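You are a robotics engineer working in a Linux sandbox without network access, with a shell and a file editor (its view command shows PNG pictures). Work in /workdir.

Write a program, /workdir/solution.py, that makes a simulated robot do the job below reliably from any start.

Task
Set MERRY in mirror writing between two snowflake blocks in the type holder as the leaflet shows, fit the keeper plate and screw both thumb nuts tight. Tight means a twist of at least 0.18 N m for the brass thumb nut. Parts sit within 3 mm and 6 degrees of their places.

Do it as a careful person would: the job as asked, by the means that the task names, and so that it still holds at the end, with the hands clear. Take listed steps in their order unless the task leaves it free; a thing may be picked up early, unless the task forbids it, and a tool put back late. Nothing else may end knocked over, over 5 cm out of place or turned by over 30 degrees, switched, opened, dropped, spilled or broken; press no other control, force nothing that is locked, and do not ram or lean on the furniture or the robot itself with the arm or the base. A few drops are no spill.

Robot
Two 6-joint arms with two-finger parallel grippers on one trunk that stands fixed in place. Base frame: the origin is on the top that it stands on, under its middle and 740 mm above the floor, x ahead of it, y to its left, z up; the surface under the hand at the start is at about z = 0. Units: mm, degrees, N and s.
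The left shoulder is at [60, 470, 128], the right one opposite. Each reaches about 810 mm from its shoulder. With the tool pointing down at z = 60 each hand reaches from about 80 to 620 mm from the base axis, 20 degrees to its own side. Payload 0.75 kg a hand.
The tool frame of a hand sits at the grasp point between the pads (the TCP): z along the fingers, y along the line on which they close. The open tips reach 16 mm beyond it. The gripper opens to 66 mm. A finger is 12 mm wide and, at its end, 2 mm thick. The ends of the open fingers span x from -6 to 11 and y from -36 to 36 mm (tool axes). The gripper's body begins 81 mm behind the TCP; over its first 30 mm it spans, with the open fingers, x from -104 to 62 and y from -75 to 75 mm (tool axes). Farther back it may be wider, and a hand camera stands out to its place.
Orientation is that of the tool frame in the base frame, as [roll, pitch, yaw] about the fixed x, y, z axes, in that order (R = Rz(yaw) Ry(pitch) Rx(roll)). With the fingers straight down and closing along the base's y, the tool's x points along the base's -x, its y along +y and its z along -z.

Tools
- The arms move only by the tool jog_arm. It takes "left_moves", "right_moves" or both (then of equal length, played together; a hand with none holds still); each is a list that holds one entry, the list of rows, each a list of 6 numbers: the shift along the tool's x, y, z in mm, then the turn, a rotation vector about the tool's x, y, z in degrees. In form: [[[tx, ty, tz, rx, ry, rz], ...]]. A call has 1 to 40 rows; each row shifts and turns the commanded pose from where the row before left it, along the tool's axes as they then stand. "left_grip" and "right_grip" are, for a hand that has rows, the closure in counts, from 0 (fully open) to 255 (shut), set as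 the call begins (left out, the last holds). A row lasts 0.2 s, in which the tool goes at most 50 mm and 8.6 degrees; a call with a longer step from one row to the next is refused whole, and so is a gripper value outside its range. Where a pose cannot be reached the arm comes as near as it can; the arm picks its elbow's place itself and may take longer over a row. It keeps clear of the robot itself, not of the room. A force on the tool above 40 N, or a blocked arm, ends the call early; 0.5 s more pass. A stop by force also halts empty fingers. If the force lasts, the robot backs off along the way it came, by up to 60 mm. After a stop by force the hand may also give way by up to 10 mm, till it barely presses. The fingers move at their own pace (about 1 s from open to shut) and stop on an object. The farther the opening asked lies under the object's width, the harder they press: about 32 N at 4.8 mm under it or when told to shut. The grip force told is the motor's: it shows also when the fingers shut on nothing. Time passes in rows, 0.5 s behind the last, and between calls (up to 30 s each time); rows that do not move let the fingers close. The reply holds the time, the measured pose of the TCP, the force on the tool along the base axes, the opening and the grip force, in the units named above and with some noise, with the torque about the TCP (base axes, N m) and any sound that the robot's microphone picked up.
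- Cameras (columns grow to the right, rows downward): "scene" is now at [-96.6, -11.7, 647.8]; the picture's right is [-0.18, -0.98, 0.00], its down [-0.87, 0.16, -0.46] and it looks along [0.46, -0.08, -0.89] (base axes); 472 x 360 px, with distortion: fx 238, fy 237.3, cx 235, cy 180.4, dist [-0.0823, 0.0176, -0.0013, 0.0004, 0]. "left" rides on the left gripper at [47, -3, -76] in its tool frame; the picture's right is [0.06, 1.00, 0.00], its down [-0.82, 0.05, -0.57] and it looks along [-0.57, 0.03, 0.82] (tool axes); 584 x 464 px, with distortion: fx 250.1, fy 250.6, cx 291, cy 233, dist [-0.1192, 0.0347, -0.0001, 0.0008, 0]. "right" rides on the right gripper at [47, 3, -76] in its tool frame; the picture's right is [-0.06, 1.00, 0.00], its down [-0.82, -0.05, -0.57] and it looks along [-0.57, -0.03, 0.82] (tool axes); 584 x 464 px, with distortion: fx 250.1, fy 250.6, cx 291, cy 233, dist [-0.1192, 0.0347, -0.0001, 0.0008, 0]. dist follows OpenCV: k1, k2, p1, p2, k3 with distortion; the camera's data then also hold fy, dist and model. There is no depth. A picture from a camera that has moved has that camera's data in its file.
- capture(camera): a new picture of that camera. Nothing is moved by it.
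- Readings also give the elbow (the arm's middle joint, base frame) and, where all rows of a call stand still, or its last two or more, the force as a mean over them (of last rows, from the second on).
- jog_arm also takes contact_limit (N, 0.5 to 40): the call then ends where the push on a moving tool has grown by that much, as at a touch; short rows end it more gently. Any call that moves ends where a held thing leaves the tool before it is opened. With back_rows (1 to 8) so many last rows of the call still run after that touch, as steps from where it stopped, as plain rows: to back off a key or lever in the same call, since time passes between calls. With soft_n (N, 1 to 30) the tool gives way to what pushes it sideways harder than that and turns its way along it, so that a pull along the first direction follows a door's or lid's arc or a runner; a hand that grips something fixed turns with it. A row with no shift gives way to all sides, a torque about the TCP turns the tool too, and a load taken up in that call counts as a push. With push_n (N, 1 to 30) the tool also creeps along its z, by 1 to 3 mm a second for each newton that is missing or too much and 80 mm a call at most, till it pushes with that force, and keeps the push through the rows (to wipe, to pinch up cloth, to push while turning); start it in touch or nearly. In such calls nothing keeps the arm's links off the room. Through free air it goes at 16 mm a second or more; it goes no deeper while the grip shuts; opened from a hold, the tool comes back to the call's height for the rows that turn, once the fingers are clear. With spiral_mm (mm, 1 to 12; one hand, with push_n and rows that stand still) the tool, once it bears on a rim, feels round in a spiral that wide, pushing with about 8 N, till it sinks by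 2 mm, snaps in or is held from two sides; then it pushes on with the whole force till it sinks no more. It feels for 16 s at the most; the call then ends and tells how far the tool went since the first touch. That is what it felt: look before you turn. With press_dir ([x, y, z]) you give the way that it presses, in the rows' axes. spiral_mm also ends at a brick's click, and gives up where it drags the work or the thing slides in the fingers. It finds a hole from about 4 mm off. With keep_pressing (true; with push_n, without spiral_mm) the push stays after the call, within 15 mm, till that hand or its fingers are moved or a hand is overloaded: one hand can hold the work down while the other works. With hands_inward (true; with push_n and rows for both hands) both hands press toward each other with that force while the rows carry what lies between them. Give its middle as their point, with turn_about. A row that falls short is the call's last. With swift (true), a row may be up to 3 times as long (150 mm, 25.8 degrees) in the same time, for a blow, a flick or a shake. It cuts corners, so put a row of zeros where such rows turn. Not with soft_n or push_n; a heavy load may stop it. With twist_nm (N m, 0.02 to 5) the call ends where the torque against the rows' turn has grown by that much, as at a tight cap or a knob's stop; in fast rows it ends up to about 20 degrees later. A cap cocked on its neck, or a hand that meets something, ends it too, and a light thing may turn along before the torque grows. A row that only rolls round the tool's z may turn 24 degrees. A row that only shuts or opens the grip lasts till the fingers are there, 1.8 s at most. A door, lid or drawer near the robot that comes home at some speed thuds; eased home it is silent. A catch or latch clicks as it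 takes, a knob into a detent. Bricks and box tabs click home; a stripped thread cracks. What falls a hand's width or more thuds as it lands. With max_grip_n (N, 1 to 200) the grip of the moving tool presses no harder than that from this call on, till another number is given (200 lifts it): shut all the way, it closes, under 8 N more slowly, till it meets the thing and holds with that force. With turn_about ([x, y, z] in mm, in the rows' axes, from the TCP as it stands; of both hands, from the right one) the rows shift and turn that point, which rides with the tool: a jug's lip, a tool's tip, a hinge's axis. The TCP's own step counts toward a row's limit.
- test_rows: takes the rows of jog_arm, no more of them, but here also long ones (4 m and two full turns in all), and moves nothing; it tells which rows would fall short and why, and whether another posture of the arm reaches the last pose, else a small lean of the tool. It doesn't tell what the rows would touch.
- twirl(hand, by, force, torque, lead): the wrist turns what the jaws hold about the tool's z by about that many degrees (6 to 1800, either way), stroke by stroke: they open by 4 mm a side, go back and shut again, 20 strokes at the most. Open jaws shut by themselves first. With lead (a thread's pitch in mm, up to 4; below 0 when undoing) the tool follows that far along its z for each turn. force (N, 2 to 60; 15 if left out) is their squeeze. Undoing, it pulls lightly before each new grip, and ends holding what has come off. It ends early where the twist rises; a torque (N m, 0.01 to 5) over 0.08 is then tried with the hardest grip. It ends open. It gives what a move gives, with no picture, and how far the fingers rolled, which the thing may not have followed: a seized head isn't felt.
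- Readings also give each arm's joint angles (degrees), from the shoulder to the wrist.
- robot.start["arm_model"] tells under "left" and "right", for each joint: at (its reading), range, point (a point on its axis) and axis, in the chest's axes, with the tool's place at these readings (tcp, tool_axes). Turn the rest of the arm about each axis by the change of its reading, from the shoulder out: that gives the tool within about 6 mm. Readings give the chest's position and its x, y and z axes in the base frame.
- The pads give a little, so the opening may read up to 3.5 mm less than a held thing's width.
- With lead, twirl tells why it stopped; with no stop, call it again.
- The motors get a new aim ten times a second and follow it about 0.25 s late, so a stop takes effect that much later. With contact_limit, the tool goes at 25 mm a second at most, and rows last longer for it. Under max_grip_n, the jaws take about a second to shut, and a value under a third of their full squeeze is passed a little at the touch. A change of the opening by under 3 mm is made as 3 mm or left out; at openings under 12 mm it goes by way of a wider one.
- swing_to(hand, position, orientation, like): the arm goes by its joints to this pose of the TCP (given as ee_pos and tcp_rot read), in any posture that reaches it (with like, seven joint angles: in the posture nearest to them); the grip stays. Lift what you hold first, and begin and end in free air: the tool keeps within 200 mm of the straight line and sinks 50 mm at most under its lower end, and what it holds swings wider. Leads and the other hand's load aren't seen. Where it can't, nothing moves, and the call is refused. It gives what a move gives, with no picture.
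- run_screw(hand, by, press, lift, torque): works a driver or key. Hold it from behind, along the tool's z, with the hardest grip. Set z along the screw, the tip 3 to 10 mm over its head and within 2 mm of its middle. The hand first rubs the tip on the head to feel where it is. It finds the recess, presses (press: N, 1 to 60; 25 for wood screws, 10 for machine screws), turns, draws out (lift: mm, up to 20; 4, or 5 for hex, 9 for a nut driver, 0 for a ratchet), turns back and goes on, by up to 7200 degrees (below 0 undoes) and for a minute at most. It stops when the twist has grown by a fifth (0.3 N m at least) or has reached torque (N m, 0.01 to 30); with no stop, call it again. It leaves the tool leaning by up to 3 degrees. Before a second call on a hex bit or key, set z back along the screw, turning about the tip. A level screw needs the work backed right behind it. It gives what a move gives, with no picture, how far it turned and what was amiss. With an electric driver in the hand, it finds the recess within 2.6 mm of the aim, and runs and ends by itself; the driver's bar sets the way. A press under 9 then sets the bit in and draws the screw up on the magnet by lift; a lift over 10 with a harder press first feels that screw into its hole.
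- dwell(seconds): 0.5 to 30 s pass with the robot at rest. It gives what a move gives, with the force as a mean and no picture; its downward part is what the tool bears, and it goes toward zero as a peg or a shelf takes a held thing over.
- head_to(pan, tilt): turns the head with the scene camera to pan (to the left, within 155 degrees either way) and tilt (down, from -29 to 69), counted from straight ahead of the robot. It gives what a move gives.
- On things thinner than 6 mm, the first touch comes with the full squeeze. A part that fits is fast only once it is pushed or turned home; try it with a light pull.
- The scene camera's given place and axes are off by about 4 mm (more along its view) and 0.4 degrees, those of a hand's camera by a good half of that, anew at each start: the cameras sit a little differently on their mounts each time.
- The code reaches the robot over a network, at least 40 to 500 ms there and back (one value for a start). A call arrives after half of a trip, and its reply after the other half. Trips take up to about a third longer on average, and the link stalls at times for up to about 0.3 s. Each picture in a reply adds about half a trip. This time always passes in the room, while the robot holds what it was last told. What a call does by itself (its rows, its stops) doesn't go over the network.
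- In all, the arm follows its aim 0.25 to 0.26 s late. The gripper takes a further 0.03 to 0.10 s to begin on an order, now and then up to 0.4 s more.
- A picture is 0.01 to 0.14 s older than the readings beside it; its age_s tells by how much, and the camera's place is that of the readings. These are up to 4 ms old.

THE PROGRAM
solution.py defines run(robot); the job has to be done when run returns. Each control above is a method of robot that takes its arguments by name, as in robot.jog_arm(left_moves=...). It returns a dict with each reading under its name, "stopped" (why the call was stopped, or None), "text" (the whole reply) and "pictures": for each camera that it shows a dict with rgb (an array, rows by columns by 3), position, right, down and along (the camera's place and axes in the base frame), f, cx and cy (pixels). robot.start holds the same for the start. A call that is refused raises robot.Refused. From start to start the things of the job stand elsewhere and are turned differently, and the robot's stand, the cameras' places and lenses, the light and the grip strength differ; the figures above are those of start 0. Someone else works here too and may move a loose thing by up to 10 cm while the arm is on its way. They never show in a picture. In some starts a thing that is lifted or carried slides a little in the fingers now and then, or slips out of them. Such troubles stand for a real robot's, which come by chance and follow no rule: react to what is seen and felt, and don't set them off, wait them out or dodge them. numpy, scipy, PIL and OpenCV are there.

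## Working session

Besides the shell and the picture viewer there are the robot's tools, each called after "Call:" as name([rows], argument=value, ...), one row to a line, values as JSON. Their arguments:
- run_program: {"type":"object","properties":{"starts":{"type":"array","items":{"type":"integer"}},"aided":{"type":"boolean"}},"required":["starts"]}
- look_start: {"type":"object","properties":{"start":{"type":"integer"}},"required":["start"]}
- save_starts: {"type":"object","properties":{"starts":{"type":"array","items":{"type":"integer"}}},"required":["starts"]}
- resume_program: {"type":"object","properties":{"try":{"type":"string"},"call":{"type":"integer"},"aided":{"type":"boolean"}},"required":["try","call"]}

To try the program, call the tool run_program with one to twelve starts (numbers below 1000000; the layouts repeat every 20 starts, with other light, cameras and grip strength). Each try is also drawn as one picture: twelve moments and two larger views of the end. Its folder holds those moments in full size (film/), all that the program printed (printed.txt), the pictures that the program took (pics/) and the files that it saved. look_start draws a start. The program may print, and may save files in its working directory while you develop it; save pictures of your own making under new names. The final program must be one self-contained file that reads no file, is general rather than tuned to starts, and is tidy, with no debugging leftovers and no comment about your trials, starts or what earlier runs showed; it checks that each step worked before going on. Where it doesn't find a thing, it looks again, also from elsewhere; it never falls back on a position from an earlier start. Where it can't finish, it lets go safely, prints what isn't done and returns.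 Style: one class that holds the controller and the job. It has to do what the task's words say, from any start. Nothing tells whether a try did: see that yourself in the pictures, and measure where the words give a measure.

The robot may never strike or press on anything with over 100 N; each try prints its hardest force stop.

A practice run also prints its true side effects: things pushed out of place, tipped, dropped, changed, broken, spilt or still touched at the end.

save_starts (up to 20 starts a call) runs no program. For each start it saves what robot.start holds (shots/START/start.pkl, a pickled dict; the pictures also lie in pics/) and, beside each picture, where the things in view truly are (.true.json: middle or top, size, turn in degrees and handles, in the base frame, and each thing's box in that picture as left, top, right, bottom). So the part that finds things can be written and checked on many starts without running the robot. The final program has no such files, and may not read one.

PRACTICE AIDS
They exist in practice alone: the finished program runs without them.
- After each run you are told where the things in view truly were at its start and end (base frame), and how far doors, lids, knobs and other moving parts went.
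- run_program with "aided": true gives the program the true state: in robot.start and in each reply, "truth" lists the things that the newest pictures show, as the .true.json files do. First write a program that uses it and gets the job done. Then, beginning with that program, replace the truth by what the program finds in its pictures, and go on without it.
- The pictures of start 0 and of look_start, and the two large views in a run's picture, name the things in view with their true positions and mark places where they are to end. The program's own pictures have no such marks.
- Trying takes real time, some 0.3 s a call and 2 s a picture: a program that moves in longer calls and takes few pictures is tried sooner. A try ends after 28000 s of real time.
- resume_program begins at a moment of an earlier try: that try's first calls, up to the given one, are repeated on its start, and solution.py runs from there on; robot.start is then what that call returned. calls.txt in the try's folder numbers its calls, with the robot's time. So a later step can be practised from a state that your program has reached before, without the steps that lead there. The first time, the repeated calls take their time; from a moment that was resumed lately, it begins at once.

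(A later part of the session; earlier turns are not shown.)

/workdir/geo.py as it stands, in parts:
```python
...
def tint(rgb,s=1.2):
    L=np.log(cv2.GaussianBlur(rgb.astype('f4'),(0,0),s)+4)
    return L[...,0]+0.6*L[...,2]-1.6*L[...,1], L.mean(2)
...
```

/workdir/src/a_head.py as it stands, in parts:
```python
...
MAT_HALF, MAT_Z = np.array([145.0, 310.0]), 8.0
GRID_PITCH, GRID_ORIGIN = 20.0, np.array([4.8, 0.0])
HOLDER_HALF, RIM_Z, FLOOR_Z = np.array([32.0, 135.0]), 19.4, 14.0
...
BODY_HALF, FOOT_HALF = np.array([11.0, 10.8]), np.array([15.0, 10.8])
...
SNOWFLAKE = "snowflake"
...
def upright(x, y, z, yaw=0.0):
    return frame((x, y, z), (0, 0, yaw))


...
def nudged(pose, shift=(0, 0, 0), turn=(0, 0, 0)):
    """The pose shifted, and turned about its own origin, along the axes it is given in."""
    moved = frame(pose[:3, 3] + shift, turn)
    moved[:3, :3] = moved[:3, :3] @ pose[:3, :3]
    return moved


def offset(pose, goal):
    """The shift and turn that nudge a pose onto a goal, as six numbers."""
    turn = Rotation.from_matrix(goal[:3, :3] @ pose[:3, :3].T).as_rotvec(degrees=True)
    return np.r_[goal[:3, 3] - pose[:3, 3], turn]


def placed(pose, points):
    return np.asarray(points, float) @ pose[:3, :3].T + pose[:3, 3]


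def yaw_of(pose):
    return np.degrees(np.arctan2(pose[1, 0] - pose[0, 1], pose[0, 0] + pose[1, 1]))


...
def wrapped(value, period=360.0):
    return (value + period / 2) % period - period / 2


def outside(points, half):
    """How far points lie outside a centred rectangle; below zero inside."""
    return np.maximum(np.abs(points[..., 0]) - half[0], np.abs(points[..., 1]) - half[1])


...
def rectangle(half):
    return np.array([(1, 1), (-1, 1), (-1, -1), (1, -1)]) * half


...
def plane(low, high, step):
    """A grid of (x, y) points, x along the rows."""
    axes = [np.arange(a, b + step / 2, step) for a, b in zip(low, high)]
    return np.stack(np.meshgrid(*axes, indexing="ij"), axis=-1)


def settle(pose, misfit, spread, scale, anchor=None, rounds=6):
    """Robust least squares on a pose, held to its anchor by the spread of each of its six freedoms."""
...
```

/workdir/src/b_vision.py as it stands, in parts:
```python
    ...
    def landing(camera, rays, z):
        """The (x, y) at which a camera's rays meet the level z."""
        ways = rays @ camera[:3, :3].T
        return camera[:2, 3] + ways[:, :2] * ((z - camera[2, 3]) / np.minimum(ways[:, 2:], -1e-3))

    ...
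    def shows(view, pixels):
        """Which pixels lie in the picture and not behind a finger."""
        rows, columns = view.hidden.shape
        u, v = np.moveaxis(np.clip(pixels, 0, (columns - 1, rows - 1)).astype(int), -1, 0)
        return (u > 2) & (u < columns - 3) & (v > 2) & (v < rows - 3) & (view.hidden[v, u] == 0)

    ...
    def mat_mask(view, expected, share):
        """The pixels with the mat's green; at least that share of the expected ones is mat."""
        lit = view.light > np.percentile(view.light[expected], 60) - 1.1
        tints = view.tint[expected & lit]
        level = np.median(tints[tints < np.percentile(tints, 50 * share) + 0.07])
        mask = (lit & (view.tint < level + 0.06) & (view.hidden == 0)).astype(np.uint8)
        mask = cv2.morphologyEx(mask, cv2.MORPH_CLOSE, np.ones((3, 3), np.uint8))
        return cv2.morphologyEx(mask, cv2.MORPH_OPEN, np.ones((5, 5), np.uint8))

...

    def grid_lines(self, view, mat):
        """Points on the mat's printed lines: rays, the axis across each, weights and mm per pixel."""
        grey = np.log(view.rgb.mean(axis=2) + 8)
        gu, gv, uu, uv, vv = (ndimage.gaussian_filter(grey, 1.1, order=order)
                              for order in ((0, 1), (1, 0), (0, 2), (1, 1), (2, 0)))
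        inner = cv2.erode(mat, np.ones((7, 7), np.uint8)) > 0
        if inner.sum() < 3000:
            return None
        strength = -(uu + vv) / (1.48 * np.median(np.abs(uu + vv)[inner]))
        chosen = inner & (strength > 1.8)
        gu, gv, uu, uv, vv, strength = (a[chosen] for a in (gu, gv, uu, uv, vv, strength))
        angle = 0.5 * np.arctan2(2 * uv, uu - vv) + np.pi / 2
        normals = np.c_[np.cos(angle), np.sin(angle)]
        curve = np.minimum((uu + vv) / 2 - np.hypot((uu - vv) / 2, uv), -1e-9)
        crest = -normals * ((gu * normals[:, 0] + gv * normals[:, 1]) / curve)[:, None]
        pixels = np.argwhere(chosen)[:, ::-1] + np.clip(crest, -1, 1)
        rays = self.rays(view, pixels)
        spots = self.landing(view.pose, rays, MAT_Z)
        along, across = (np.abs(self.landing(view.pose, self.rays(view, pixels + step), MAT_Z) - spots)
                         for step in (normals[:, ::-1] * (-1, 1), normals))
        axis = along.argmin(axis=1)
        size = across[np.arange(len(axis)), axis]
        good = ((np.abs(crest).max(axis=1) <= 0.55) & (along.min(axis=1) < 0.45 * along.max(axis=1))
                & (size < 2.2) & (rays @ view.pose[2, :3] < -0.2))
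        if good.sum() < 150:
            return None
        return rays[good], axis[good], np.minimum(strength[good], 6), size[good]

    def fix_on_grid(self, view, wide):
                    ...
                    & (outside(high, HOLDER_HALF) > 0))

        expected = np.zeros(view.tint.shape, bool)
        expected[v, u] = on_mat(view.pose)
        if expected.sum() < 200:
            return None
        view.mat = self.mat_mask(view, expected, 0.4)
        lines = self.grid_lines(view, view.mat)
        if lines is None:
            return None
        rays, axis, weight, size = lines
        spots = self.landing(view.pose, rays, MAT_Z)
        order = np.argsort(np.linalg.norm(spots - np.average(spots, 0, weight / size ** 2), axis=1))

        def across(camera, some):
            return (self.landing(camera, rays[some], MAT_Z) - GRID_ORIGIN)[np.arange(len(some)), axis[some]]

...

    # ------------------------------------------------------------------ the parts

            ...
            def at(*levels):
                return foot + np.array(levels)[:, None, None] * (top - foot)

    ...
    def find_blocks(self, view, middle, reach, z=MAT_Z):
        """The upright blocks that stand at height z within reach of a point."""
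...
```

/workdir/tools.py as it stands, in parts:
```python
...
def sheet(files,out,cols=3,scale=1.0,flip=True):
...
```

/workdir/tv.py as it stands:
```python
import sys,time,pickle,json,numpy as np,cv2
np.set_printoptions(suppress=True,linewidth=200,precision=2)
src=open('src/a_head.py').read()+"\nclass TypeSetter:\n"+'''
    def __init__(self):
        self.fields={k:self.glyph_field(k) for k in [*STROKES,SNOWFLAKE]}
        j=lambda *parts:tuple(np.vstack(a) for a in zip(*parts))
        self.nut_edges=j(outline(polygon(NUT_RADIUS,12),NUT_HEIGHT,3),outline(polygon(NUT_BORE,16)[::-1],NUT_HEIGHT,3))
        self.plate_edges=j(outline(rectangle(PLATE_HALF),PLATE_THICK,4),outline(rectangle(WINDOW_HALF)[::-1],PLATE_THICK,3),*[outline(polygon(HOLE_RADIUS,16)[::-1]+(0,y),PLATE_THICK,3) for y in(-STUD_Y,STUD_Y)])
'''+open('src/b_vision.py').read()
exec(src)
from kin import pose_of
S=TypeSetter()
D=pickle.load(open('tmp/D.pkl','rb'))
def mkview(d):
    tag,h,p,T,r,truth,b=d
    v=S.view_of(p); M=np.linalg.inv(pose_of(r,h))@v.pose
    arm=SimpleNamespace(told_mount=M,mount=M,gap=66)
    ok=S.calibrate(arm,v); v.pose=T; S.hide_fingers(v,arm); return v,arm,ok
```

View /workdir/tmp/a.png

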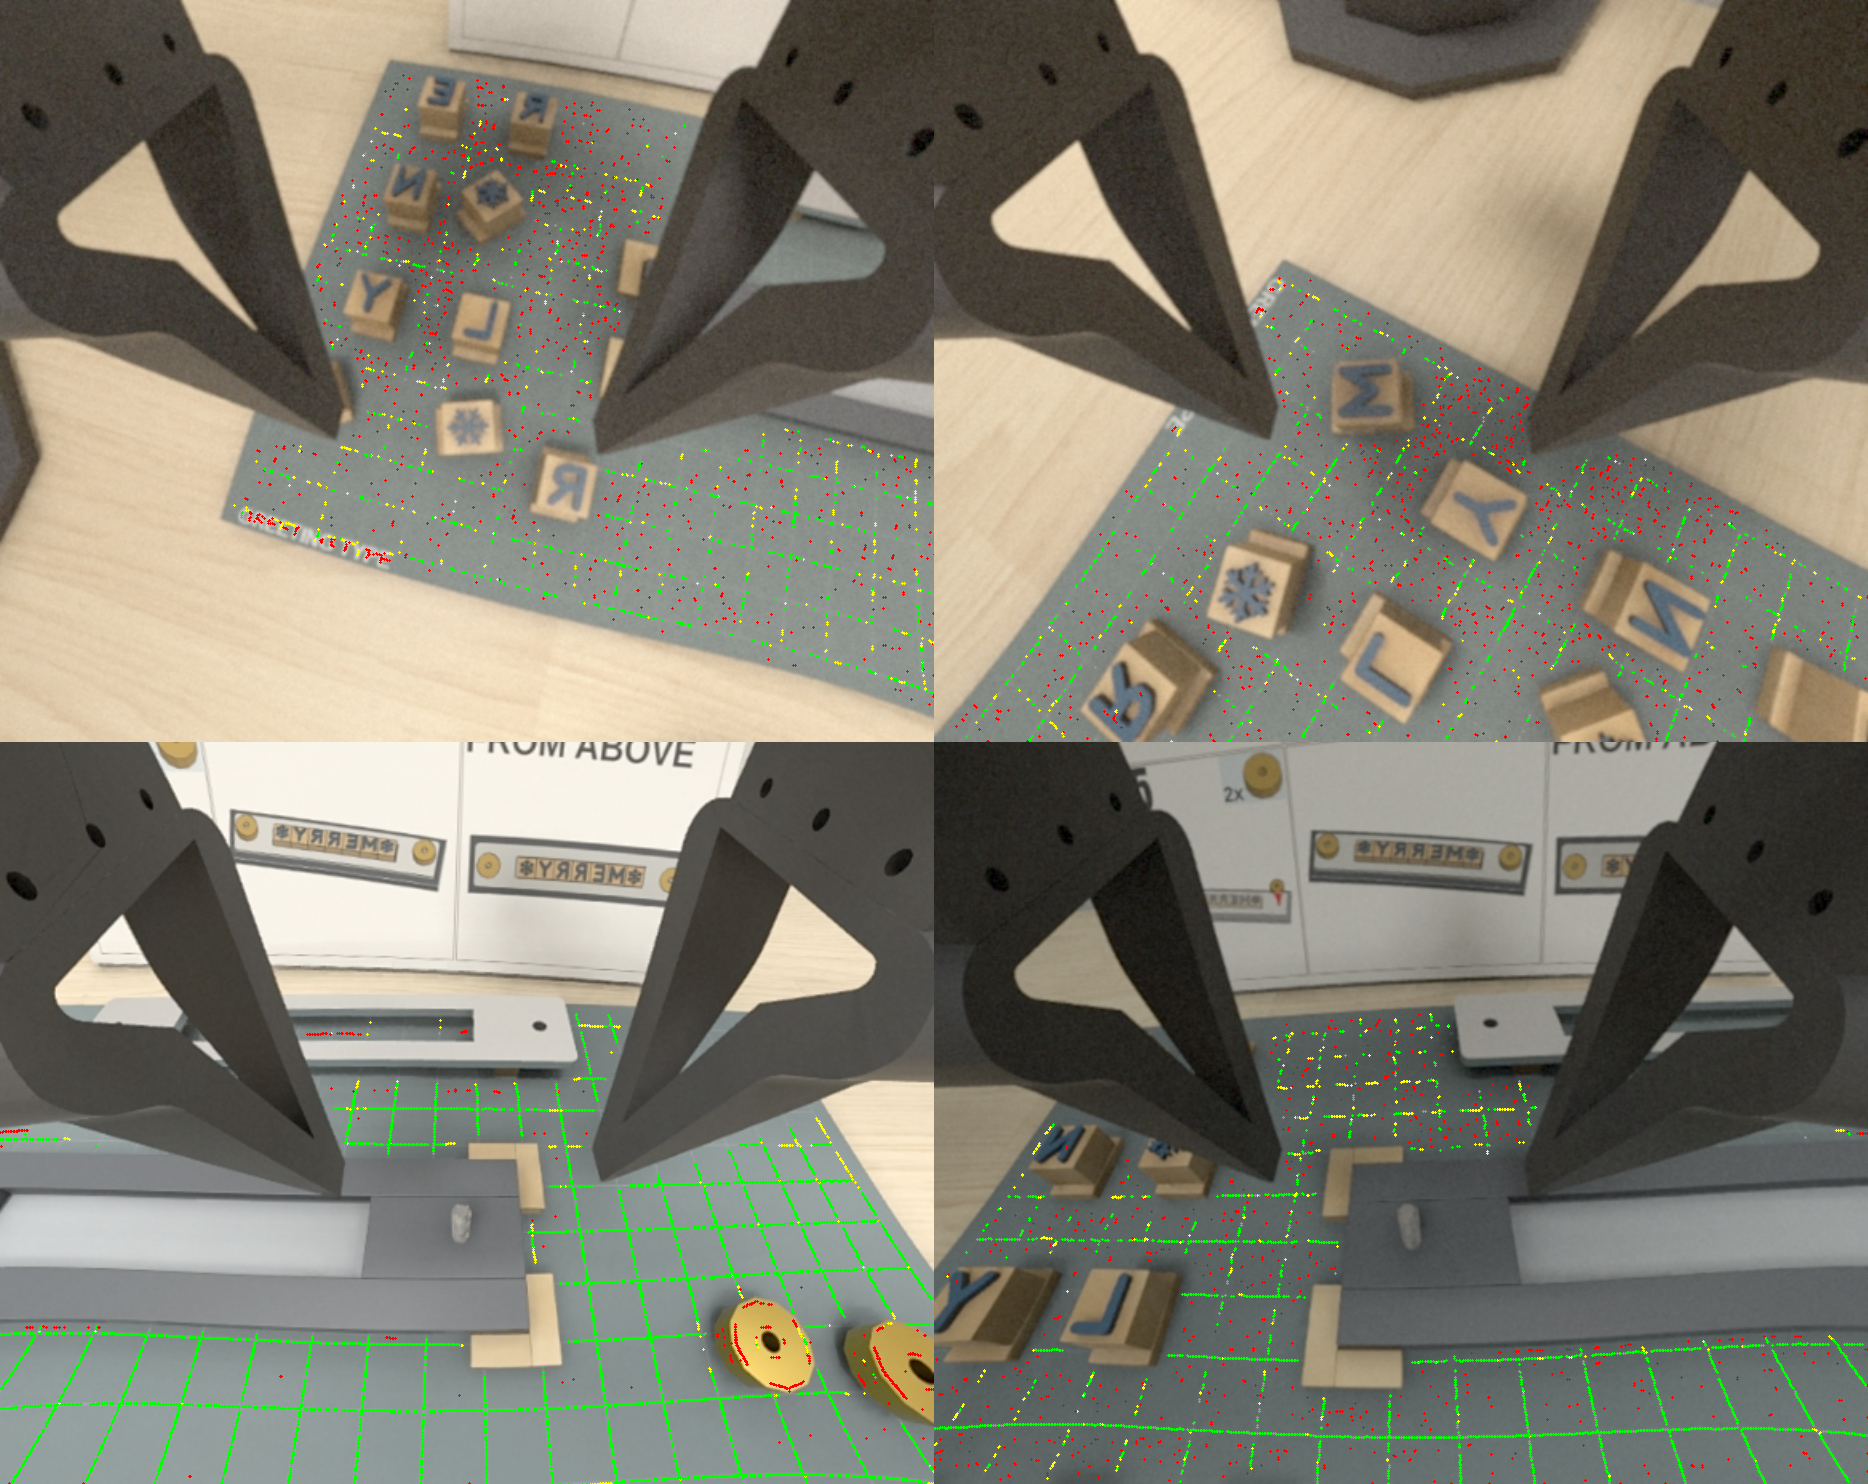

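```bash
cd /workdir && python3 - <<'E'
s=open('src/b_vision.py').read()
a=s.index("    def grid_lines(self"); b=s.index("    # ------------------------------------------------------------------ the parts")
new='''    def grid_lines(self, view, ridges, reach):
        """Measure each cell side of the mat's grid: a ray to it, the axis across it, its precision in mm."""
        lines = []
        steps = np.arange(-reach, reach + 0.1, 0.25)
        for axis, (across, along) in enumerate((np.eye(3)[:2], np.eye(3)[1::-1])):
            cells = GRID_ORIGIN + plane((-180, -340), (180, 340), GRID_PITCH).reshape(-1, 2)
            middles = np.c_[cells, np.full(len(cells), MAT_Z)] + along * GRID_PITCH / 2
            pixels = self.pixels(view, middles)
            wide, long = (self.pixels(view, middles + way) - pixels for way in (across, along))
            length = np.linalg.norm(long, axis=1) + 1e-9
            width = np.abs(wide[:, 0] * long[:, 1] - wide[:, 1] * long[:, 0]) / length
            seen = self.shows(view, pixels) & (width > 0.45)
            if seen.sum() < 10:
                return None
            middles, width, length = middles[seen], width[seen], length[seen]
            runs = np.arange(-8.5, 8.6, 0.5)
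            samples = self.pixels(view, middles[:, None, None] + steps[:, None, None] * across
                                  + runs[:, None] * along).astype(np.float32)
            values = cv2.remap(ridges, samples.reshape(len(middles), -1, 2), None, cv2.INTER_LINEAR)
            values, usable = np.moveaxis(values.reshape(*samples.shape[:3], 2), -1, 0)
            profile = values.sum(axis=2) / np.sqrt(np.maximum(usable.sum(axis=2), 1))
            index, best = np.arange(len(middles)), 1 + profile[:, 1:-1].argmax(axis=1)
            before, peak, after = (profile[index, best + i] for i in (-1, 0, 1))
            between = np.clip((before - after) / np.minimum(2 * (before - 2 * peak + after), -1e-6), -1, 1)
            cover = usable[index, best]
            points = (middles + (steps[best] + 0.25 * between)[:, None] * across
                      + (cover @ runs / np.maximum(cover.sum(axis=1), 1))[:, None] * along)
            signal = peak * np.sqrt(length / 6)
            good = (signal > 2.5) & (cover.mean(axis=1) > 0.35) & (peak >= np.maximum(before, after))
            lines.append(np.c_[(points - view.pose[:3, 3]) @ view.pose[:3, :3], np.full(len(good), axis),
                               np.hypot(0.12, 1.2 / np.maximum(signal, 1)) / width][good])
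        lines = np.vstack(lines)
        return lines[:, :3], lines[:, 3].astype(int), lines[:, 4]

    def fix_on_grid(self, view, wide):
        """Correct the view's pose by the mat's grid; wide, where it may be far off. True if it holds."""
        samples = plane((4, 4), np.array(view.tint.shape[::-1]) - 4, 6).reshape(-1, 2).astype(int)
        samples = samples[self.shows(view, samples)]
        sample_rays, (u, v) = self.rays(view, samples), samples.T

        def on_mat(camera):
            low, high = (self.landing(camera, sample_rays, z) for z in (MAT_Z, RIM_Z))
            return ((outside(low, MAT_HALF) < 0) & (outside(low, HOLDER_HALF) > 0)
                    & (outside(high, HOLDER_HALF) > 0))

        def across(camera):
            return (self.landing(camera, rays, MAT_Z) - GRID_ORIGIN)[np.arange(len(axis)), axis]

        def misfit(camera):
            return wrapped(across(camera), GRID_PITCH) / precision

        def in_phase(camera):
            waves = np.exp(2j * np.pi * across(camera) / GRID_PITCH) / precision ** 2
            sums = np.array([waves[axis == i].sum() for i in (0, 1)])
            return np.abs(sums).sum(), nudged(camera, (*-np.angle(sums) * GRID_PITCH / 2 / np.pi, 0))

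        def refined(camera, scales):
            for scale in scales:
                camera = settle(camera, misfit, (5, 5, 5, 2, 2, 2), scale)
            return np.abs(misfit(camera)) < 2.5, camera

        expected = np.zeros(view.tint.shape, bool)
        expected[v, u] = on_mat(view.pose)
        if expected.sum() < 200:
            return False
        view.mat = self.mat_mask(view, expected, 0.4)
        inner = cv2.erode(view.mat, np.ones((7, 7), np.uint8))
        if inner.sum() < 3000:
            return False
        ridges = -ndimage.gaussian_laplace(np.sqrt(view.rgb.mean(axis=2) + 30), 1.2)
        ridges = np.dstack([np.clip(ridges / (1.48 * np.median(np.abs(ridges[inner > 0]))), -12, 12) * inner, inner])
        turns, lifts = (np.arange(-6, 6.1, 2), (-12, -4, 4, 12)) if wide else ((0,), (0,))
        for reach in (GRID_PITCH / 2, 2.5):
            lines = self.grid_lines(view, ridges.astype(np.float32), reach)
            if lines is None or len(lines[0]) < 25:
                return False
            rays, axis, precision = lines
            if reach > 2.5:
                guesses = sorted((in_phase(nudged(view.pose, (0, 0, lift), (a, b, c))) for lift in lifts
                                  for a in turns for b in turns for c in turns), key=lambda guess: -guess[0])
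                close, view.pose = max((refined(guess, (12, 4)) for _, guess in guesses[:6]),
                                       key=lambda fit: fit[0].sum())
            else:
                close, view.pose = refined(view.pose, (5, 2))
        view.quality = min(close[axis == i].sum() for i in (0, 1)), close.mean(), np.median(np.abs(misfit(view.pose)))
        if min(close[axis == i].sum() for i in (0, 1)) < 10 or close.mean() < 0.65:
            return False
        if wide:
            bright = view.light[v, u] > np.median(view.light[view.mat > 0]) - 0.5
            votes = np.where(view.mat[v, u] > 0, 1, -1 * bright)
            cells = plane((-40, -40), (40, 40), GRID_PITCH).reshape(-1, 2)
            view.pose = max((nudged(view.pose, (*cell, 0)) for cell in cells),
                            key=lambda camera: votes[on_mat(camera)].sum())
        return True

'''
s=s[:a]+new+s[b:]
s=s.replace('''        mask = (lit & (view.tint < level + 0.06) & (view.hidden == 0)).astype(np.uint8)
''','''        mask = lit & (view.tint < level + 0.06) & (view.hidden == 0)
        warmth = cv2.GaussianBlur(view.warmth, (0, 0), 1.5)
        mask = (mask & (np.abs(warmth - np.median(warmth[mask & expected])) < 0.12)).astype(np.uint8)
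''')
open('src/b_vision.py','w').write(s)
E
cat > tv1.py <<'E'
from tv import *
from kin import Kin
rng=np.random.default_rng(0)
for s in D:
    out=[];rep=[];Q=[]
    for i,d in enumerate(D[s]):
        v,arm,ok=mkview(d); T=d[3]; F=[]
        for wide in (True,False):
            v.pose=nudged(T,rng.uniform(-1,1,3)*([20,20,10] if wide else 3),rng.uniform(-1,1,3)*(5 if wide else .6))
            t=time.time(); good=S.fix_on_grid(v,wide); F.append(v.pose)
            e=offset(T,v.pose)
            if not good or abs(e).max()>1: print('  ',s,i,d[0][:8],wide,good,e,np.array(v.quality),round(time.time()-t,2))
        out.append(e); rep.append(offset(*F)); Q.append(v.quality)
        D[s][i]=(*d[:3],v.pose,*d[4:])
    print(s,np.abs(out).mean(0),np.abs(rep).max(0),np.min(Q,0),np.median(Q,0),round(time.time()-t,2))
pickle.dump(D,open('tmp/D2.pkl','wb'))
E
python3 tv1.py
```

```text
   2 0 survey True True [-1.33  0.49 -0.09 -0.13 -0.31 -0.05] [29.    0.94  0.55] 0.77
   2 0 survey False True [-1.27  0.47 -0.02 -0.12 -0.3  -0.05] [29.    0.94  0.55] 0.42
   2 1 survey90 True True [-0.69  1.15 -0.63 -0.29 -0.2  -0.08] [15.    0.98  0.4 ] 0.32
   2 1 survey90 False True [-0.66  1.34 -0.75 -0.33 -0.19 -0.09] [15.    0.98  0.42] 0.13
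   2 11 holder True True [ 1.05 -0.48 -0.67  0.08  0.33 -0.1 ] [52.    0.88  0.69] 0.28
   2 11 holder False True [ 1.67 -0.87 -1.    0.16  0.53 -0.15] [48.    0.88  0.82] 0.23
2 [0.24 0.22 0.13 0.06 0.07 0.02] [0.62 0.39 0.33 0.08 0.2  0.06] [15.    0.88  0.23] [48.    0.98  0.39] 0.18
5 [0.08 0.08 0.05 0.02 0.02 0.01] [0.04 0.03 0.02 0.01 0.01 0.  ] [46.    0.96  0.23] [61.    0.98  0.34] 0.21
8 [0.07 0.09 0.04 0.02 0.02 0.01] [0.03 0.02 0.01 0.01 0.01 0.  ] [48.    0.96  0.29] [79.    0.98  0.42] 0.24
12 [0.08 0.11 0.05 0.03 0.02 0.01] [0.05 0.07 0.04 0.02 0.01 0.01] [45.    0.97  0.23] [70.    0.99  0.36] 0.22
13 [0.09 0.13 0.07 0.03 0.03 0.01] [0.04 0.04 0.02 0.01 0.02 0.01] [18.    0.83  0.22] [66.    0.98  0.34] 0.2
14 [0.11 0.11 0.06 0.03 0.03 0.01] [0.02 0.02 0.02 0.01 0.01 0.  ] [38.    0.95  0.17] [69.    0.98  0.3 ] 0.2
```

```bash
cd /workdir && cat > tv2.py <<'E'
from tv import *
import tools
rng=np.random.default_rng(0)
ims=[]
old=S.grid_lines
def gl(*a):
    global L; L=old(*a); return L
S.grid_lines=gl
for s,i in ((2,11),(2,1),(13,8),(5,14)):
    d=D[s][i]; v,arm,ok=mkview(d); T=d[3]
    for k in range(3):
        v.pose=nudged(T,rng.uniform(-1,1,3)*3*(k>0),rng.uniform(-1,1,3)*.6*(k>0)); S.fix_on_grid(v,False); print(s,i,offset(T,v.pose),np.array(v.quality))
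    F=v.pose; rays,axis,pr=L; X=S.landing(F,rays,8); res=wrapped((X-GRID_ORIGIN)[np.arange(len(X)),axis],20)/pr
    uv=S.pixels(v,np.c_[X,np.full(len(X),8)])
    im=cv2.resize((255*(v.rgb[...,::-1]/255)**.6).astype('u1'),None,fx=1.6,fy=1.6)
    for u,r,p in zip(uv,res,pr): cv2.circle(im,tuple(np.round((u+.5)*1.6-.5).astype(int)),int(1+.4/p),(0,255,0) if abs(r)<1 else (0,255,255) if abs(r)<2.5 else (0,0,255),1)
    ims.append(im)
tools.sheet(ims,'tmp/a.png',2,1)
E
python3 tv2.py
```

```text
2 11 [ 1.65 -0.94 -0.96  0.18  0.53 -0.15] [48.    0.88  0.87]
2 11 [ 1.71 -0.89 -0.97  0.16  0.54 -0.16] [48.    0.88  0.86]
2 11 [ 1.66 -0.94 -0.96  0.18  0.53 -0.15] [48.    0.88  0.87]
2 1 [-0.62  1.21 -0.66 -0.3  -0.18 -0.09] [15.    0.98  0.41]
2 1 [-0.66  1.25 -0.67 -0.31 -0.19 -0.08] [15.    0.98  0.41]
2 1 [-0.71  1.18 -0.66 -0.29 -0.2  -0.08] [15.    0.98  0.42]
13 8 [-0.34 -0.3  -0.2   0.06 -0.12  0.07] [19.    0.84  0.25]
13 8 [-0.33 -0.29 -0.21  0.05 -0.12  0.07] [18.    0.83  0.26]
13 8 [-0.32 -0.27 -0.22  0.04 -0.12  0.07] [18.    0.83  0.27]
5 14 [-0.11 -0.03 -0.03  0.01 -0.03 -0.  ] [50.    1.    0.34]
5 14 [-0.13 -0.04 -0.04  0.01 -0.04 -0.  ] [49.    1.    0.37]
5 14 [-0.12 -0.03 -0.03  0.01 -0.03 -0.  ] [49.    1.    0.34]
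```

View /workdir/tmp/a.png

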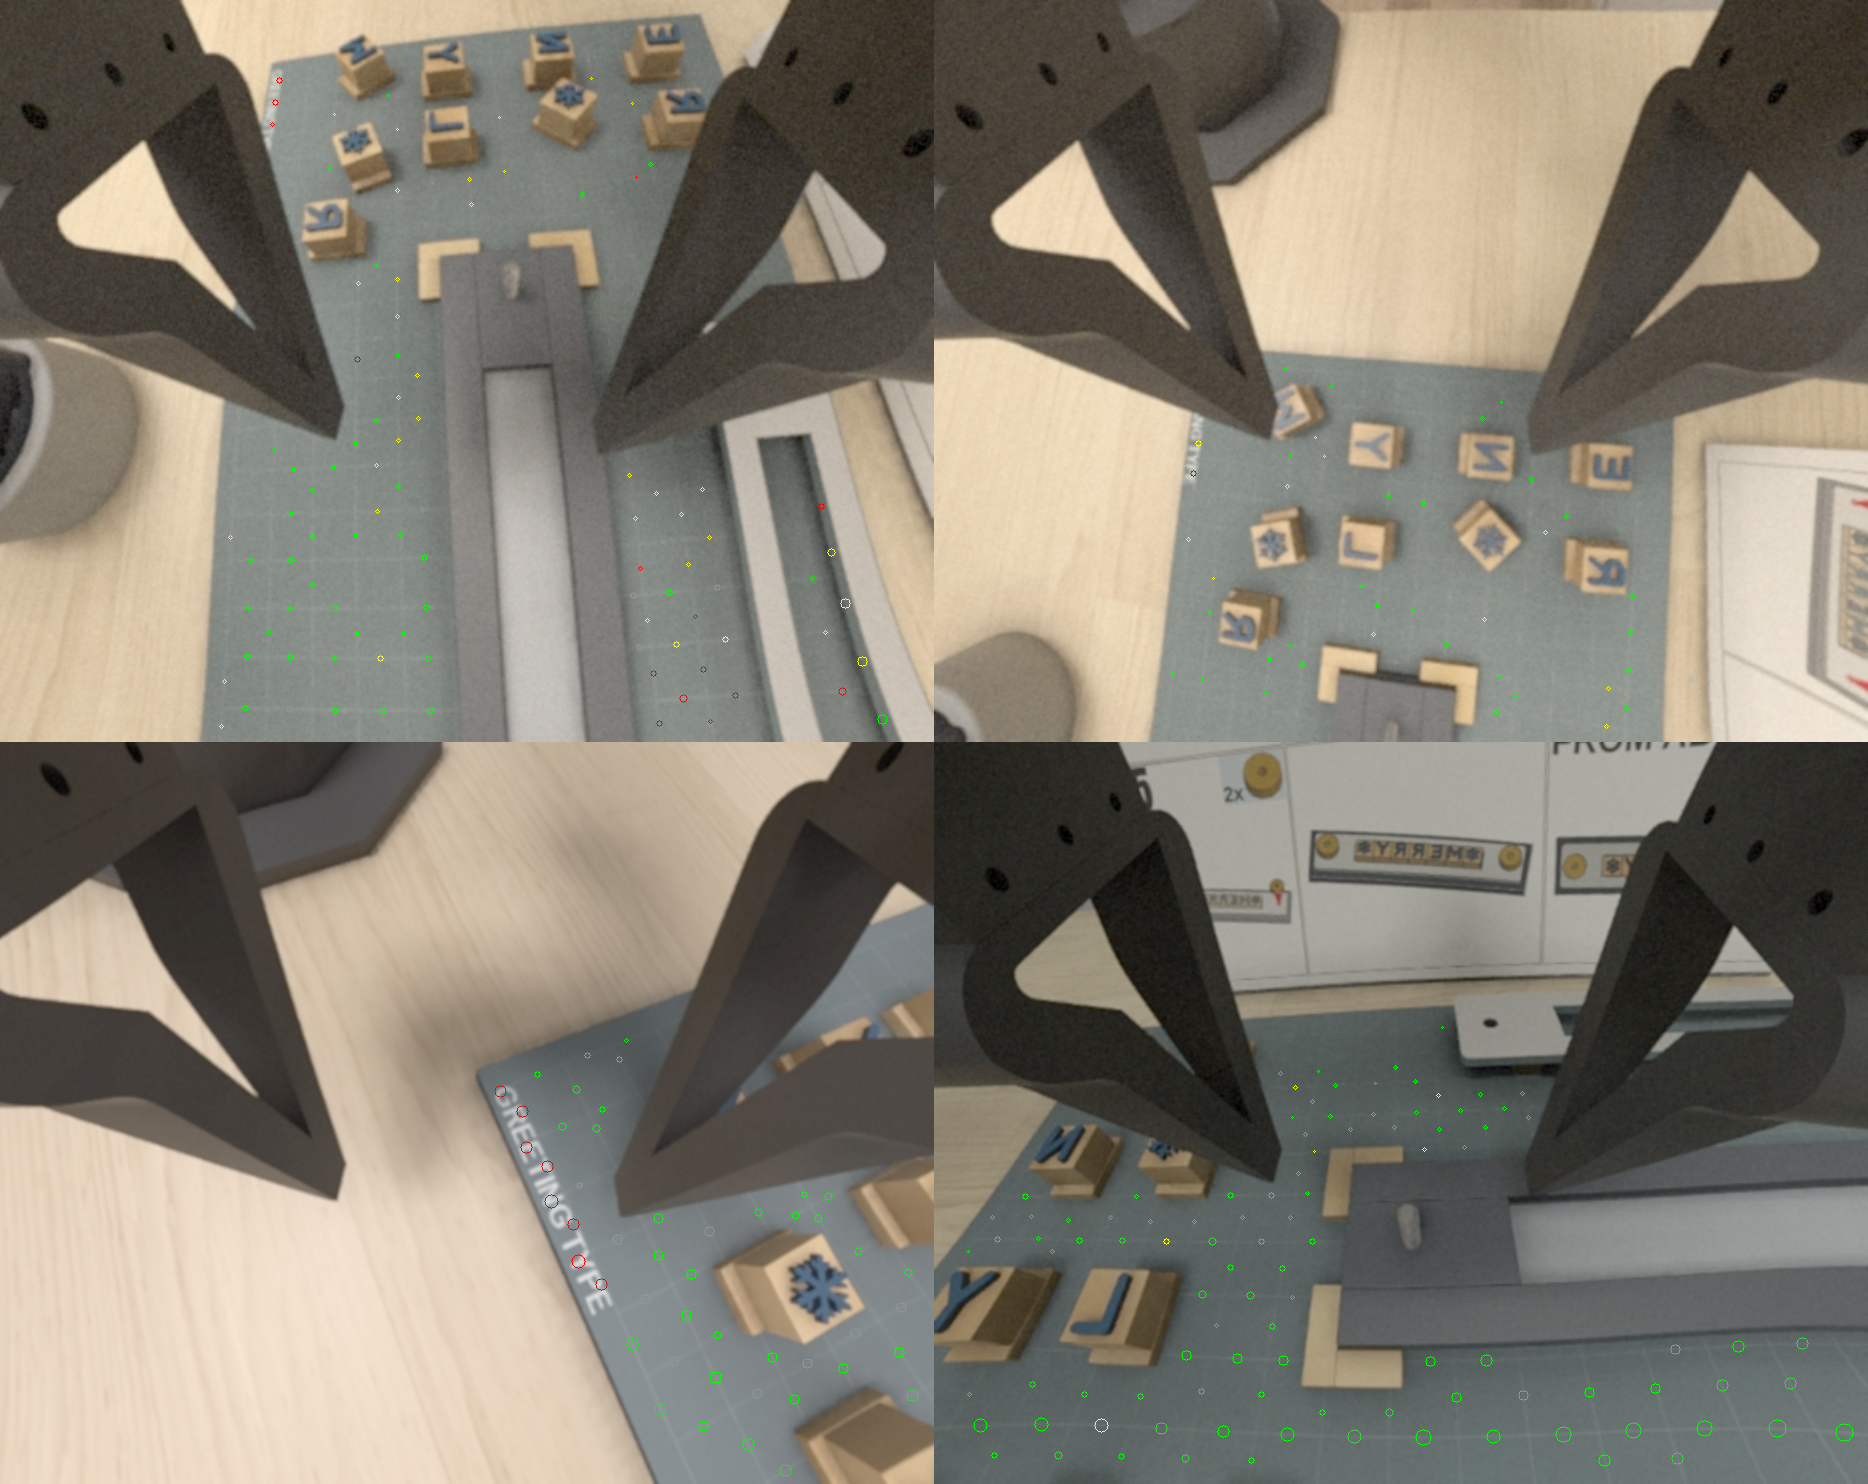

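```bash
cd /workdir && python3 - <<'E'
s=open('src/b_vision.py').read()
s=s.replace('''        inner = cv2.erode(view.mat, np.ones((7, 7), np.uint8))
        if inner''','''        even = ndimage.gaussian_gradient_magnitude(view.light, 2.0) < 0.025
        inner = cv2.erode(view.mat * even, np.ones((7, 7), np.uint8))
        if inner''')
s=s.replace("np.hypot(0.12, 1.2 / np.maximum(signal, 1)) / width][good])","np.maximum(signal, 1), width][good])")
s=s.replace('''        lines = np.vstack(lines)
        return lines[:, :3], lines[:, 3].astype(int), lines[:, 4]
''','''        lines = np.vstack(lines)
        if len(lines) < 25:
            return None
        signal = np.minimum(lines[:, 4], 1.3 * np.median(lines[:, 4]))
        return lines[:, :3], lines[:, 3].astype(int), np.hypot(0.12, 1.0 / signal) / lines[:, 5]
''').replace("if lines is None or len(lines[0]) < 25:","if lines is None:")
s=s.replace("seen = self.shows(view, pixels) & (width > 0.45)","seen = self.shows(view, pixels) & (width > 0.45) & (outside(middles, MAT_HALF) < margin)")
s=s.replace("def grid_lines(self, view, ridges, reach):","def grid_lines(self, view, ridges, reach, margin):").replace("ridges.astype(np.float32), reach)","ridges.astype(np.float32), reach, 30 if wide else -12)")
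open('src/b_vision.py','w').write(s)
E
python3 tv1.py
cat > tv3.py <<'E'
from tv import *
D=pickle.load(open('tmp/D2.pkl','rb'))
def kind(n): return SNOWFLAKE if 'snow' in n else n.split()[1].upper()
E=[]
for s in D:
    for i,d in enumerate(D[s][:13]):
        v,arm,ok=mkview(d); tr=[t for t in d[5] if 'block' in t['name']]
        t0=time.time(); B=S.find_blocks(v,(0,220),150); line=''
        for b in B:
            t=min(tr,key=lambda t:np.linalg.norm(np.subtract(t['centre'][:2],d[6][:2])-b.pose[:2,3]))
            e=np.r_[b.pose[:2,3]-np.subtract(t['centre'][:2],d[6][:2]),wrapped(yaw_of(b.pose)-t['yaw']-90,180 if b.kind in(SNOWFLAKE,'N') else 360)]
            bad=b.kind!=kind(t['name']) or abs(e).max()>3
            line+=f' {b.kind[0]}{b.score:.2f}'+(f' BAD{e}{t["name"]}{b.pose[:2,3]}' if bad else '')
            if not bad and t['yaw']==-90: E.append((s,i,list(S.fields).index(b.kind),*e,np.linalg.norm(b.pose[:2,3]-v.pose[:2,3])/v.pose[2,3]))
        print(s,i,round(time.time()-t0,1),line)
E=np.array(E)
for k,n in enumerate(S.fields):
    m=(E[:,2]==k)&(E[:,6]<.5); print(n,E[m,3:6].mean(0),E[m,3:6].std(0))
E
python3 tv3.py
```

```text
   2 1 survey90 False False [ 0.06 -0.21  0.32  0.08 -0.   -0.04] [9.   1.   0.41] 0.12
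2 [0.11 0.18 0.11 0.06 0.03 0.02] [0.27 0.26 0.21 0.1  0.07 0.01] [9.   0.98 0.25] [38.    1.    0.38] 0.16
5 [0.08 0.15 0.06 0.05 0.03 0.01] [0.14 0.12 0.09 0.05 0.03 0.  ] [30.    0.98  0.25] [49.    1.    0.37] 0.17
8 [0.07 0.14 0.05 0.04 0.02 0.01] [0.11 0.16 0.11 0.06 0.03 0.01] [37.    0.97  0.28] [62.    1.    0.39] 0.2
12 [0.09 0.17 0.06 0.05 0.03 0.01] [0.18 0.22 0.1  0.08 0.04 0.01] [28.    0.97  0.24] [55.    1.    0.38] 0.16
13 [0.1  0.17 0.07 0.05 0.03 0.02] [0.21 0.18 0.09 0.06 0.05 0.05] [13.    0.99  0.18] [53.    1.    0.32] 0.16
14 [0.11 0.16 0.08 0.04 0.03 0.01] [0.22 0.2  0.08 0.05 0.05 0.01] [26.    0.98  0.16] [56.    1.    0.29] 0.16
2 0 1.4  L0.91 Y0.92 R0.92 M0.90 N0.82 R0.86 E0.86 s0.82 s0.77
2 1 1.3  L0.94 Y0.88 N0.83 R0.90 R0.91 E0.87 s0.79 s0.84
2 2 1.2  L0.89 E0.91 N0.88 M0.92 s0.80 s0.86
2 3 1.3  Y0.91 L0.92 N0.92 M0.92 s0.89
2 4 0.9  R0.90 E0.90 L0.88
2 5 1.1  R0.91 Y0.90 M0.85 s0.85
2 6 0.7  R0.90 E0.90 s0.86 N0.90
2 7 1.0  L0.95 Y0.93 R0.93 s0.86 s0.88
2 8 1.3  R0.92 L0.90 Y0.92 N0.89 s0.79 s0.85 E0.88 R0.87
2 9 1.0  R0.93 L0.89 N0.88 s0.81 R0.90 s0.87
2 10 0.9  L0.92 R0.93 Y0.90 N0.89 M0.90
2 11 1.1  L0.89 R0.92 s0.81
2 12 0.0 
5 0 1.0  L0.94 Y0.94 R0.94 M0.93 N0.87 E0.90 s0.88 R0.90 s0.82
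5 1 0.9  Y0.91 L0.95 M0.89 N0.89 R0.93 R0.92 E0.89 s0.86 s0.89
5 2 1.2  N0.89 s0.89 s0.89 R0.93
5 3 0.5  L0.94 M0.94 s0.91 s0.87
5 4 0.8  R0.94 E0.94 L0.92 Y0.90 s0.92
5 5 1.0  R0.93 Y0.91 M0.91 s0.88
5 6 0.8  R0.93 E0.92 L0.90
5 7 0.9  L0.96 Y0.96 R0.94 s0.89 s0.91
5 8 0.7  R0.94 M0.93 s0.88
5 9 0.8  L0.94 N0.93 R0.94 M0.93 s0.91 s0.88
5 10 1.0  L0.94 R0.94 Y0.93
5 11 0.6  L0.89 R0.91 s0.84
5 12 0.0 
8 0 0.9  L0.94 Y0.95 R0.94 M0.93 N0.89 R0.92 E0.91 s0.87 s0.84
8 1 0.8  Y0.93 L0.95 N0.90 R0.93 R0.93 s0.87 s0.87
8 2 0.8  N0.91 R0.92 s0.90
8 3 0.9  L0.94 M0.96 s0.89 s0.88
8 4 0.6  E0.94 R0.94 L0.82 s0.91
8 5 0.9  R0.93 Y0.92 M0.92 s0.89
8 6 0.8  R0.94 E0.94
8 7 0.8  Y0.96 L0.95 s0.89 s0.90 R0.94
8 8 0.8  L0.94 R0.94 Y0.95 s0.85 N0.92 s0.87 E0.92 R0.90
8 9 1.0  N0.95 L0.92 R0.94 s0.92 s0.88
8 10 0.7  L0.93 R0.93 Y0.93 R0.93
8 11 1.3  L0.92 Y0.88 s0.86 N0.89 s0.84
8 12 0.1 
12 0 1.3  L0.94 Y0.94 M0.90 R0.93 N0.87 E0.90 R0.89 s0.87 s0.82
12 1 0.9  Y0.92 L0.94 M0.91 N0.86 R0.92 R0.92 s0.82 s0.87
12 2 1.3  L0.92 Y0.94 M0.93 N0.89 R0.91 E0.92 s0.85
12 3 1.0  L0.94 M0.95 s0.90 s0.88
12 4 0.7  E0.93 R0.94 L0.90 Y0.81 s0.89
12 5 0.6  R0.92 Y0.91 M0.87 s0.78
12 6 0.7  R0.93 E0.92
12 7 0.9  L0.94 Y0.95 M0.87 s0.90 R0.93 s0.90
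12 8 0.8  R0.93 M0.93 s0.87
12 9 1.1  N0.92 L0.92 M0.92 R0.93 s0.90 s0.87
12 10 1.2  L0.93 Y0.93 R0.93
12 11 1.1  L0.90 s0.81
12 12 0.0 
13 0 1.1  L0.93 Y0.94 R0.94 M0.92 N0.86 E0.89 s0.88 R0.88 s0.83
13 1 0.8  Y0.91 L0.95 R0.92 N0.86 R0.91 s0.83 s0.88
13 2 0.9  N0.89 E0.91 s0.89 BAD[-1.67  3.78  1.06]snowflake type block[ 74.33 152.78] s0.89
13 3 0.4  L0.93 M0.93 s0.89
13 4 0.8  Y0.90 N0.90 E0.94 R0.91 L0.95 R0.93
13 5 0.2  R0.91
13 6 1.2  N0.90 E0.93 s0.89 s0.90 L0.96
13 7 0.3  M0.94 L0.89
13 8 0.4  s0.87
13 9 0.6  Y0.94 M0.93
13 10 0.6  M0.92 s0.88
13 11 1.1  L0.92 R0.92 M0.90 s0.84
13 12 0.2  R0.90
14 0 1.0  L0.93 Y0.94 R0.94 M0.92 N0.88 R0.92 s0.85 E0.90 s0.87
14 1 1.4  Y0.92 L0.95 N0.89 R0.93 R0.93 s0.86 s0.88 E0.91
14 2 1.1  R0.95 L0.91 Y0.93 E0.93 N0.91 M0.91 s0.86
14 3 0.5  Y0.95 M0.95 N0.92
14 4 0.8  R0.95 E0.94 N0.93 L0.91 Y0.91 s0.90
14 5 0.7  R0.92 M0.94 s0.89 Y0.91
14 6 1.2  R0.93 L0.91 E0.93 s0.91 M0.92 s0.88
14 7 0.6  Y0.96 N0.93 M0.93 R0.91
14 8 1.0  M0.95 L0.92 s0.90 s0.88
14 9 0.9  L0.95 Y0.94 M0.92 R0.93 s0.90 s0.91
14 10 0.9  N0.93 Y0.90 R0.93 M0.93 s0.89
14 11 1.3  R0.93 L0.93 Y0.91 s0.87 s0.88 N0.90 E0.91
14 12 0.3  R0.91 s0.79
M [-0.13  0.27  0.13] [0.13 0.27 0.15]
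E [0.24 0.46 0.21] [0.23 0.22 0.66]
R [ 0.07 -0.    0.33] [0.25 0.21 0.26]
Y [-0.11  0.33 -0.02] [0.16 0.23 0.22]
N [ 0.12  0.37 -0.03] [0.19 0.2  0.22]
L [-0.14 -0.02  0.11] [0.16 0.21 0.25]
snowflake [-0.04  0.06 -0.05] [0.21 0.26 0.25]
```

```bash
cd /workdir && cat > tv4.py <<'E'
from tv import *
from scipy import optimize as opt
D=pickle.load(open('tmp/D2.pkl','rb'))
obs={}
for s in (8,12,14,5):
    for i,d in enumerate(D[s][2:11]):
        v,arm,ok=mkview(d)
        for b in S.find_blocks(v,(0,220),150):
            if np.linalg.norm(b.pose[:2,3]-v.pose[:2,3])<80:
                box=[(*c,z) for c in rectangle(FOOT_HALF+3) for z in(0,23)]; c=S.pixels(v,placed(b.pose,box))
                px=plane(c.min(0),c.max(0),1).reshape(-1,2).astype(int)
                if not S.shows(v,px).all(): continue
                cam=np.linalg.inv(b.pose)@v.pose
                obs.setdefault(b.kind,[]).append((s,b.pose,cam,S.rays(v,px),v.warmth[px[:,1],px[:,0]],np.linalg.norm(cam[:3,3]-(0,0,20))/250))
pickle.dump(obs,open('tmp/obs.pkl','wb'))
E
python3 tv4.py; cat > tv5.py <<'E'
from tv import *
from scipy import optimize as opt
obs=pickle.load(open('tmp/obs.pkl','rb'))
def strokes(k,p):
    if k=='M': a,t,m=p; return [([(-a,-t),(-a,t),(0,m),(a,t),(a,-t)],0)]
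    if k=='E': a,t,m=p; return [([(-a,t),(a,t),(a,-t),(-a,-t)],0),([(a,0),(m,0)],0)]
    if k=='R': a,t,b,c,d,e,f,g,h,i=p; return [([(a,-t),(a,t),(b,t),(c,d),(c,e),(f,g),(a,g)],0),([(h,g),(i,-t)],0)]
    if k=='Y': a,t,m=p; return [([(-a,t),(0,m),(a,t)],0),([(0,m),(0,-t)],0)]
    if k=='N': a,t=p; return [([(-a,t),(-a,-t),(a,t),(a,-t)],0)]
    if k=='L': a,t,m=p; return [([(a,t),(a,-t),(m,-t)],0)]
    a,r1,b,c,d,r2=p
    return [(np.array(q)@upright(0,0,0,y)[:2,:2],r) for q,r in[([(0,0),(0,a)],r1),([(-b,c),(0,d),(b,c)],r2)] for y in range(0,360,60)]
P0={'M':[7,7.3,-2.9],'E':[4.9,7.3,-3.2],'R':[4.6,7.3,-1.9,-5.3,4.8,1.9,-2.2,0,-.5,-5.8],'Y':[5.8,7.3,0],'N':[5.6,7.3],'L':[4.2,7.3,-5],SNOWFLAKE:[7.9,1.1,2.4,6.4,4,.8]}
for k in P0:
    O=obs[k][:14]; keys=sorted({(o[0],*np.round(o[1][:2,3]/12)) for o in O}); 
    def f(x):
        ft,fa,gt,bx,by,fx,r,bl=x[:8]; n=len(P0[k]); st=strokes(k,x[8:8+n]); out=[]
        for s,pose,cam,rays,seen,size in O:
            j=keys.index((s,*np.round(pose[:2,3]/12))); d=x[8+n+3*j:11+n+3*j]
            ref=[o[1] for o in O if (o[0],*np.round(o[1][:2,3]/12))==keys[j]][0]
            if abs(wrapped(yaw_of(ref)-yaw_of(pose)))>90: ref=ref@upright(0,0,0,180)
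            c=np.linalg.inv(nudged(ref,(d[0],d[1],0),(0,0,d[2])))@pose@cam
            A,B=S.landing(c,rays,0.),S.landing(c,rays,1.); at=lambda *z:A+np.array(z)[:,None,None]*(B-A)
            F=at(fa,(fa+gt)/2,gt)[...,::-1]*(-1,1); g=np.full(F.shape[:2],99.)
            for pts,rr in st:
                pts=np.array(pts,float)
                for a,w in zip(pts,np.diff(pts,axis=0)):
                    g=np.minimum(g,np.linalg.norm(F-a-np.clip((F-a)@w/(w@w),0,1)[...,None]*w,axis=-1)-(rr or r))
            w=np.minimum(outside(at(*np.linspace(ft,fa,7)),(bx,by)).min(0),outside(at(0,ft/2,ft),(fx,by)).min(0))
            G,W=(.5-.5*np.tanh(q/(bl*size)) for q in(g.min(0),w)); L=np.c_[G,W*(1-G),(1-W)*(1-G)]
            out.append(L@np.linalg.lstsq(L,seen,rcond=None)[0]-seen)
        return np.concatenate(out)
    x0=np.r_[5,20.3,23,11,10.8,15,1.8,1.3,P0[k],np.zeros(3*len(keys))]
    r=opt.least_squares(f,x0,diff_step=None,loss='soft_l1',f_scale=.05,max_nfev=8)
    print(k,len(O),r.x[:8],r.x[8:8+len(P0[k])],f(x0).std().round(4),r.fun.std().round(4),flush=True)
E
python3 tv5.py
```

```text
M 8 [ 6.1  21.43 23.6  10.9  10.83 15.1   1.63  1.9 ] [ 6.9   6.84 -2.82] 0.032 0.0222
E 7 [ 5.79 21.11 22.62 11.17 10.83 15.16  1.55  1.86] [ 4.57  7.44 -3.01] 0.0351 0.0224
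R 14 [ 6.75 21.39 23.6  10.82 10.74 15.06  1.54  1.52] [ 4.77  7.25 -2.17 -4.78  5.22  2.07 -2.56 -0.06 -0.05 -5.26] 0.0352 0.0239
Y 12 [ 6.19 21.33 23.19 11.03 10.79 15.12  1.48  1.75] [ 5.68  7.05 -0.42] 0.0339 0.0217
N 6 [ 5.61 21.53 22.93 11.13 10.92 15.21  1.64  1.86] [5.35 6.85] 0.0366 0.0228
L 14 [ 7.35 21.22 23.74 10.77 10.74 14.93  1.37  1.58] [ 4.39  7.51 -4.72] 0.0394 0.0314
snowflake 14 [   6.87   21.35   23.22   10.77   10.83   14.98 4860.87    1.81] [6.91 1.2  1.55 6.03 4.6  0.81] 0.0438 0.0304
```

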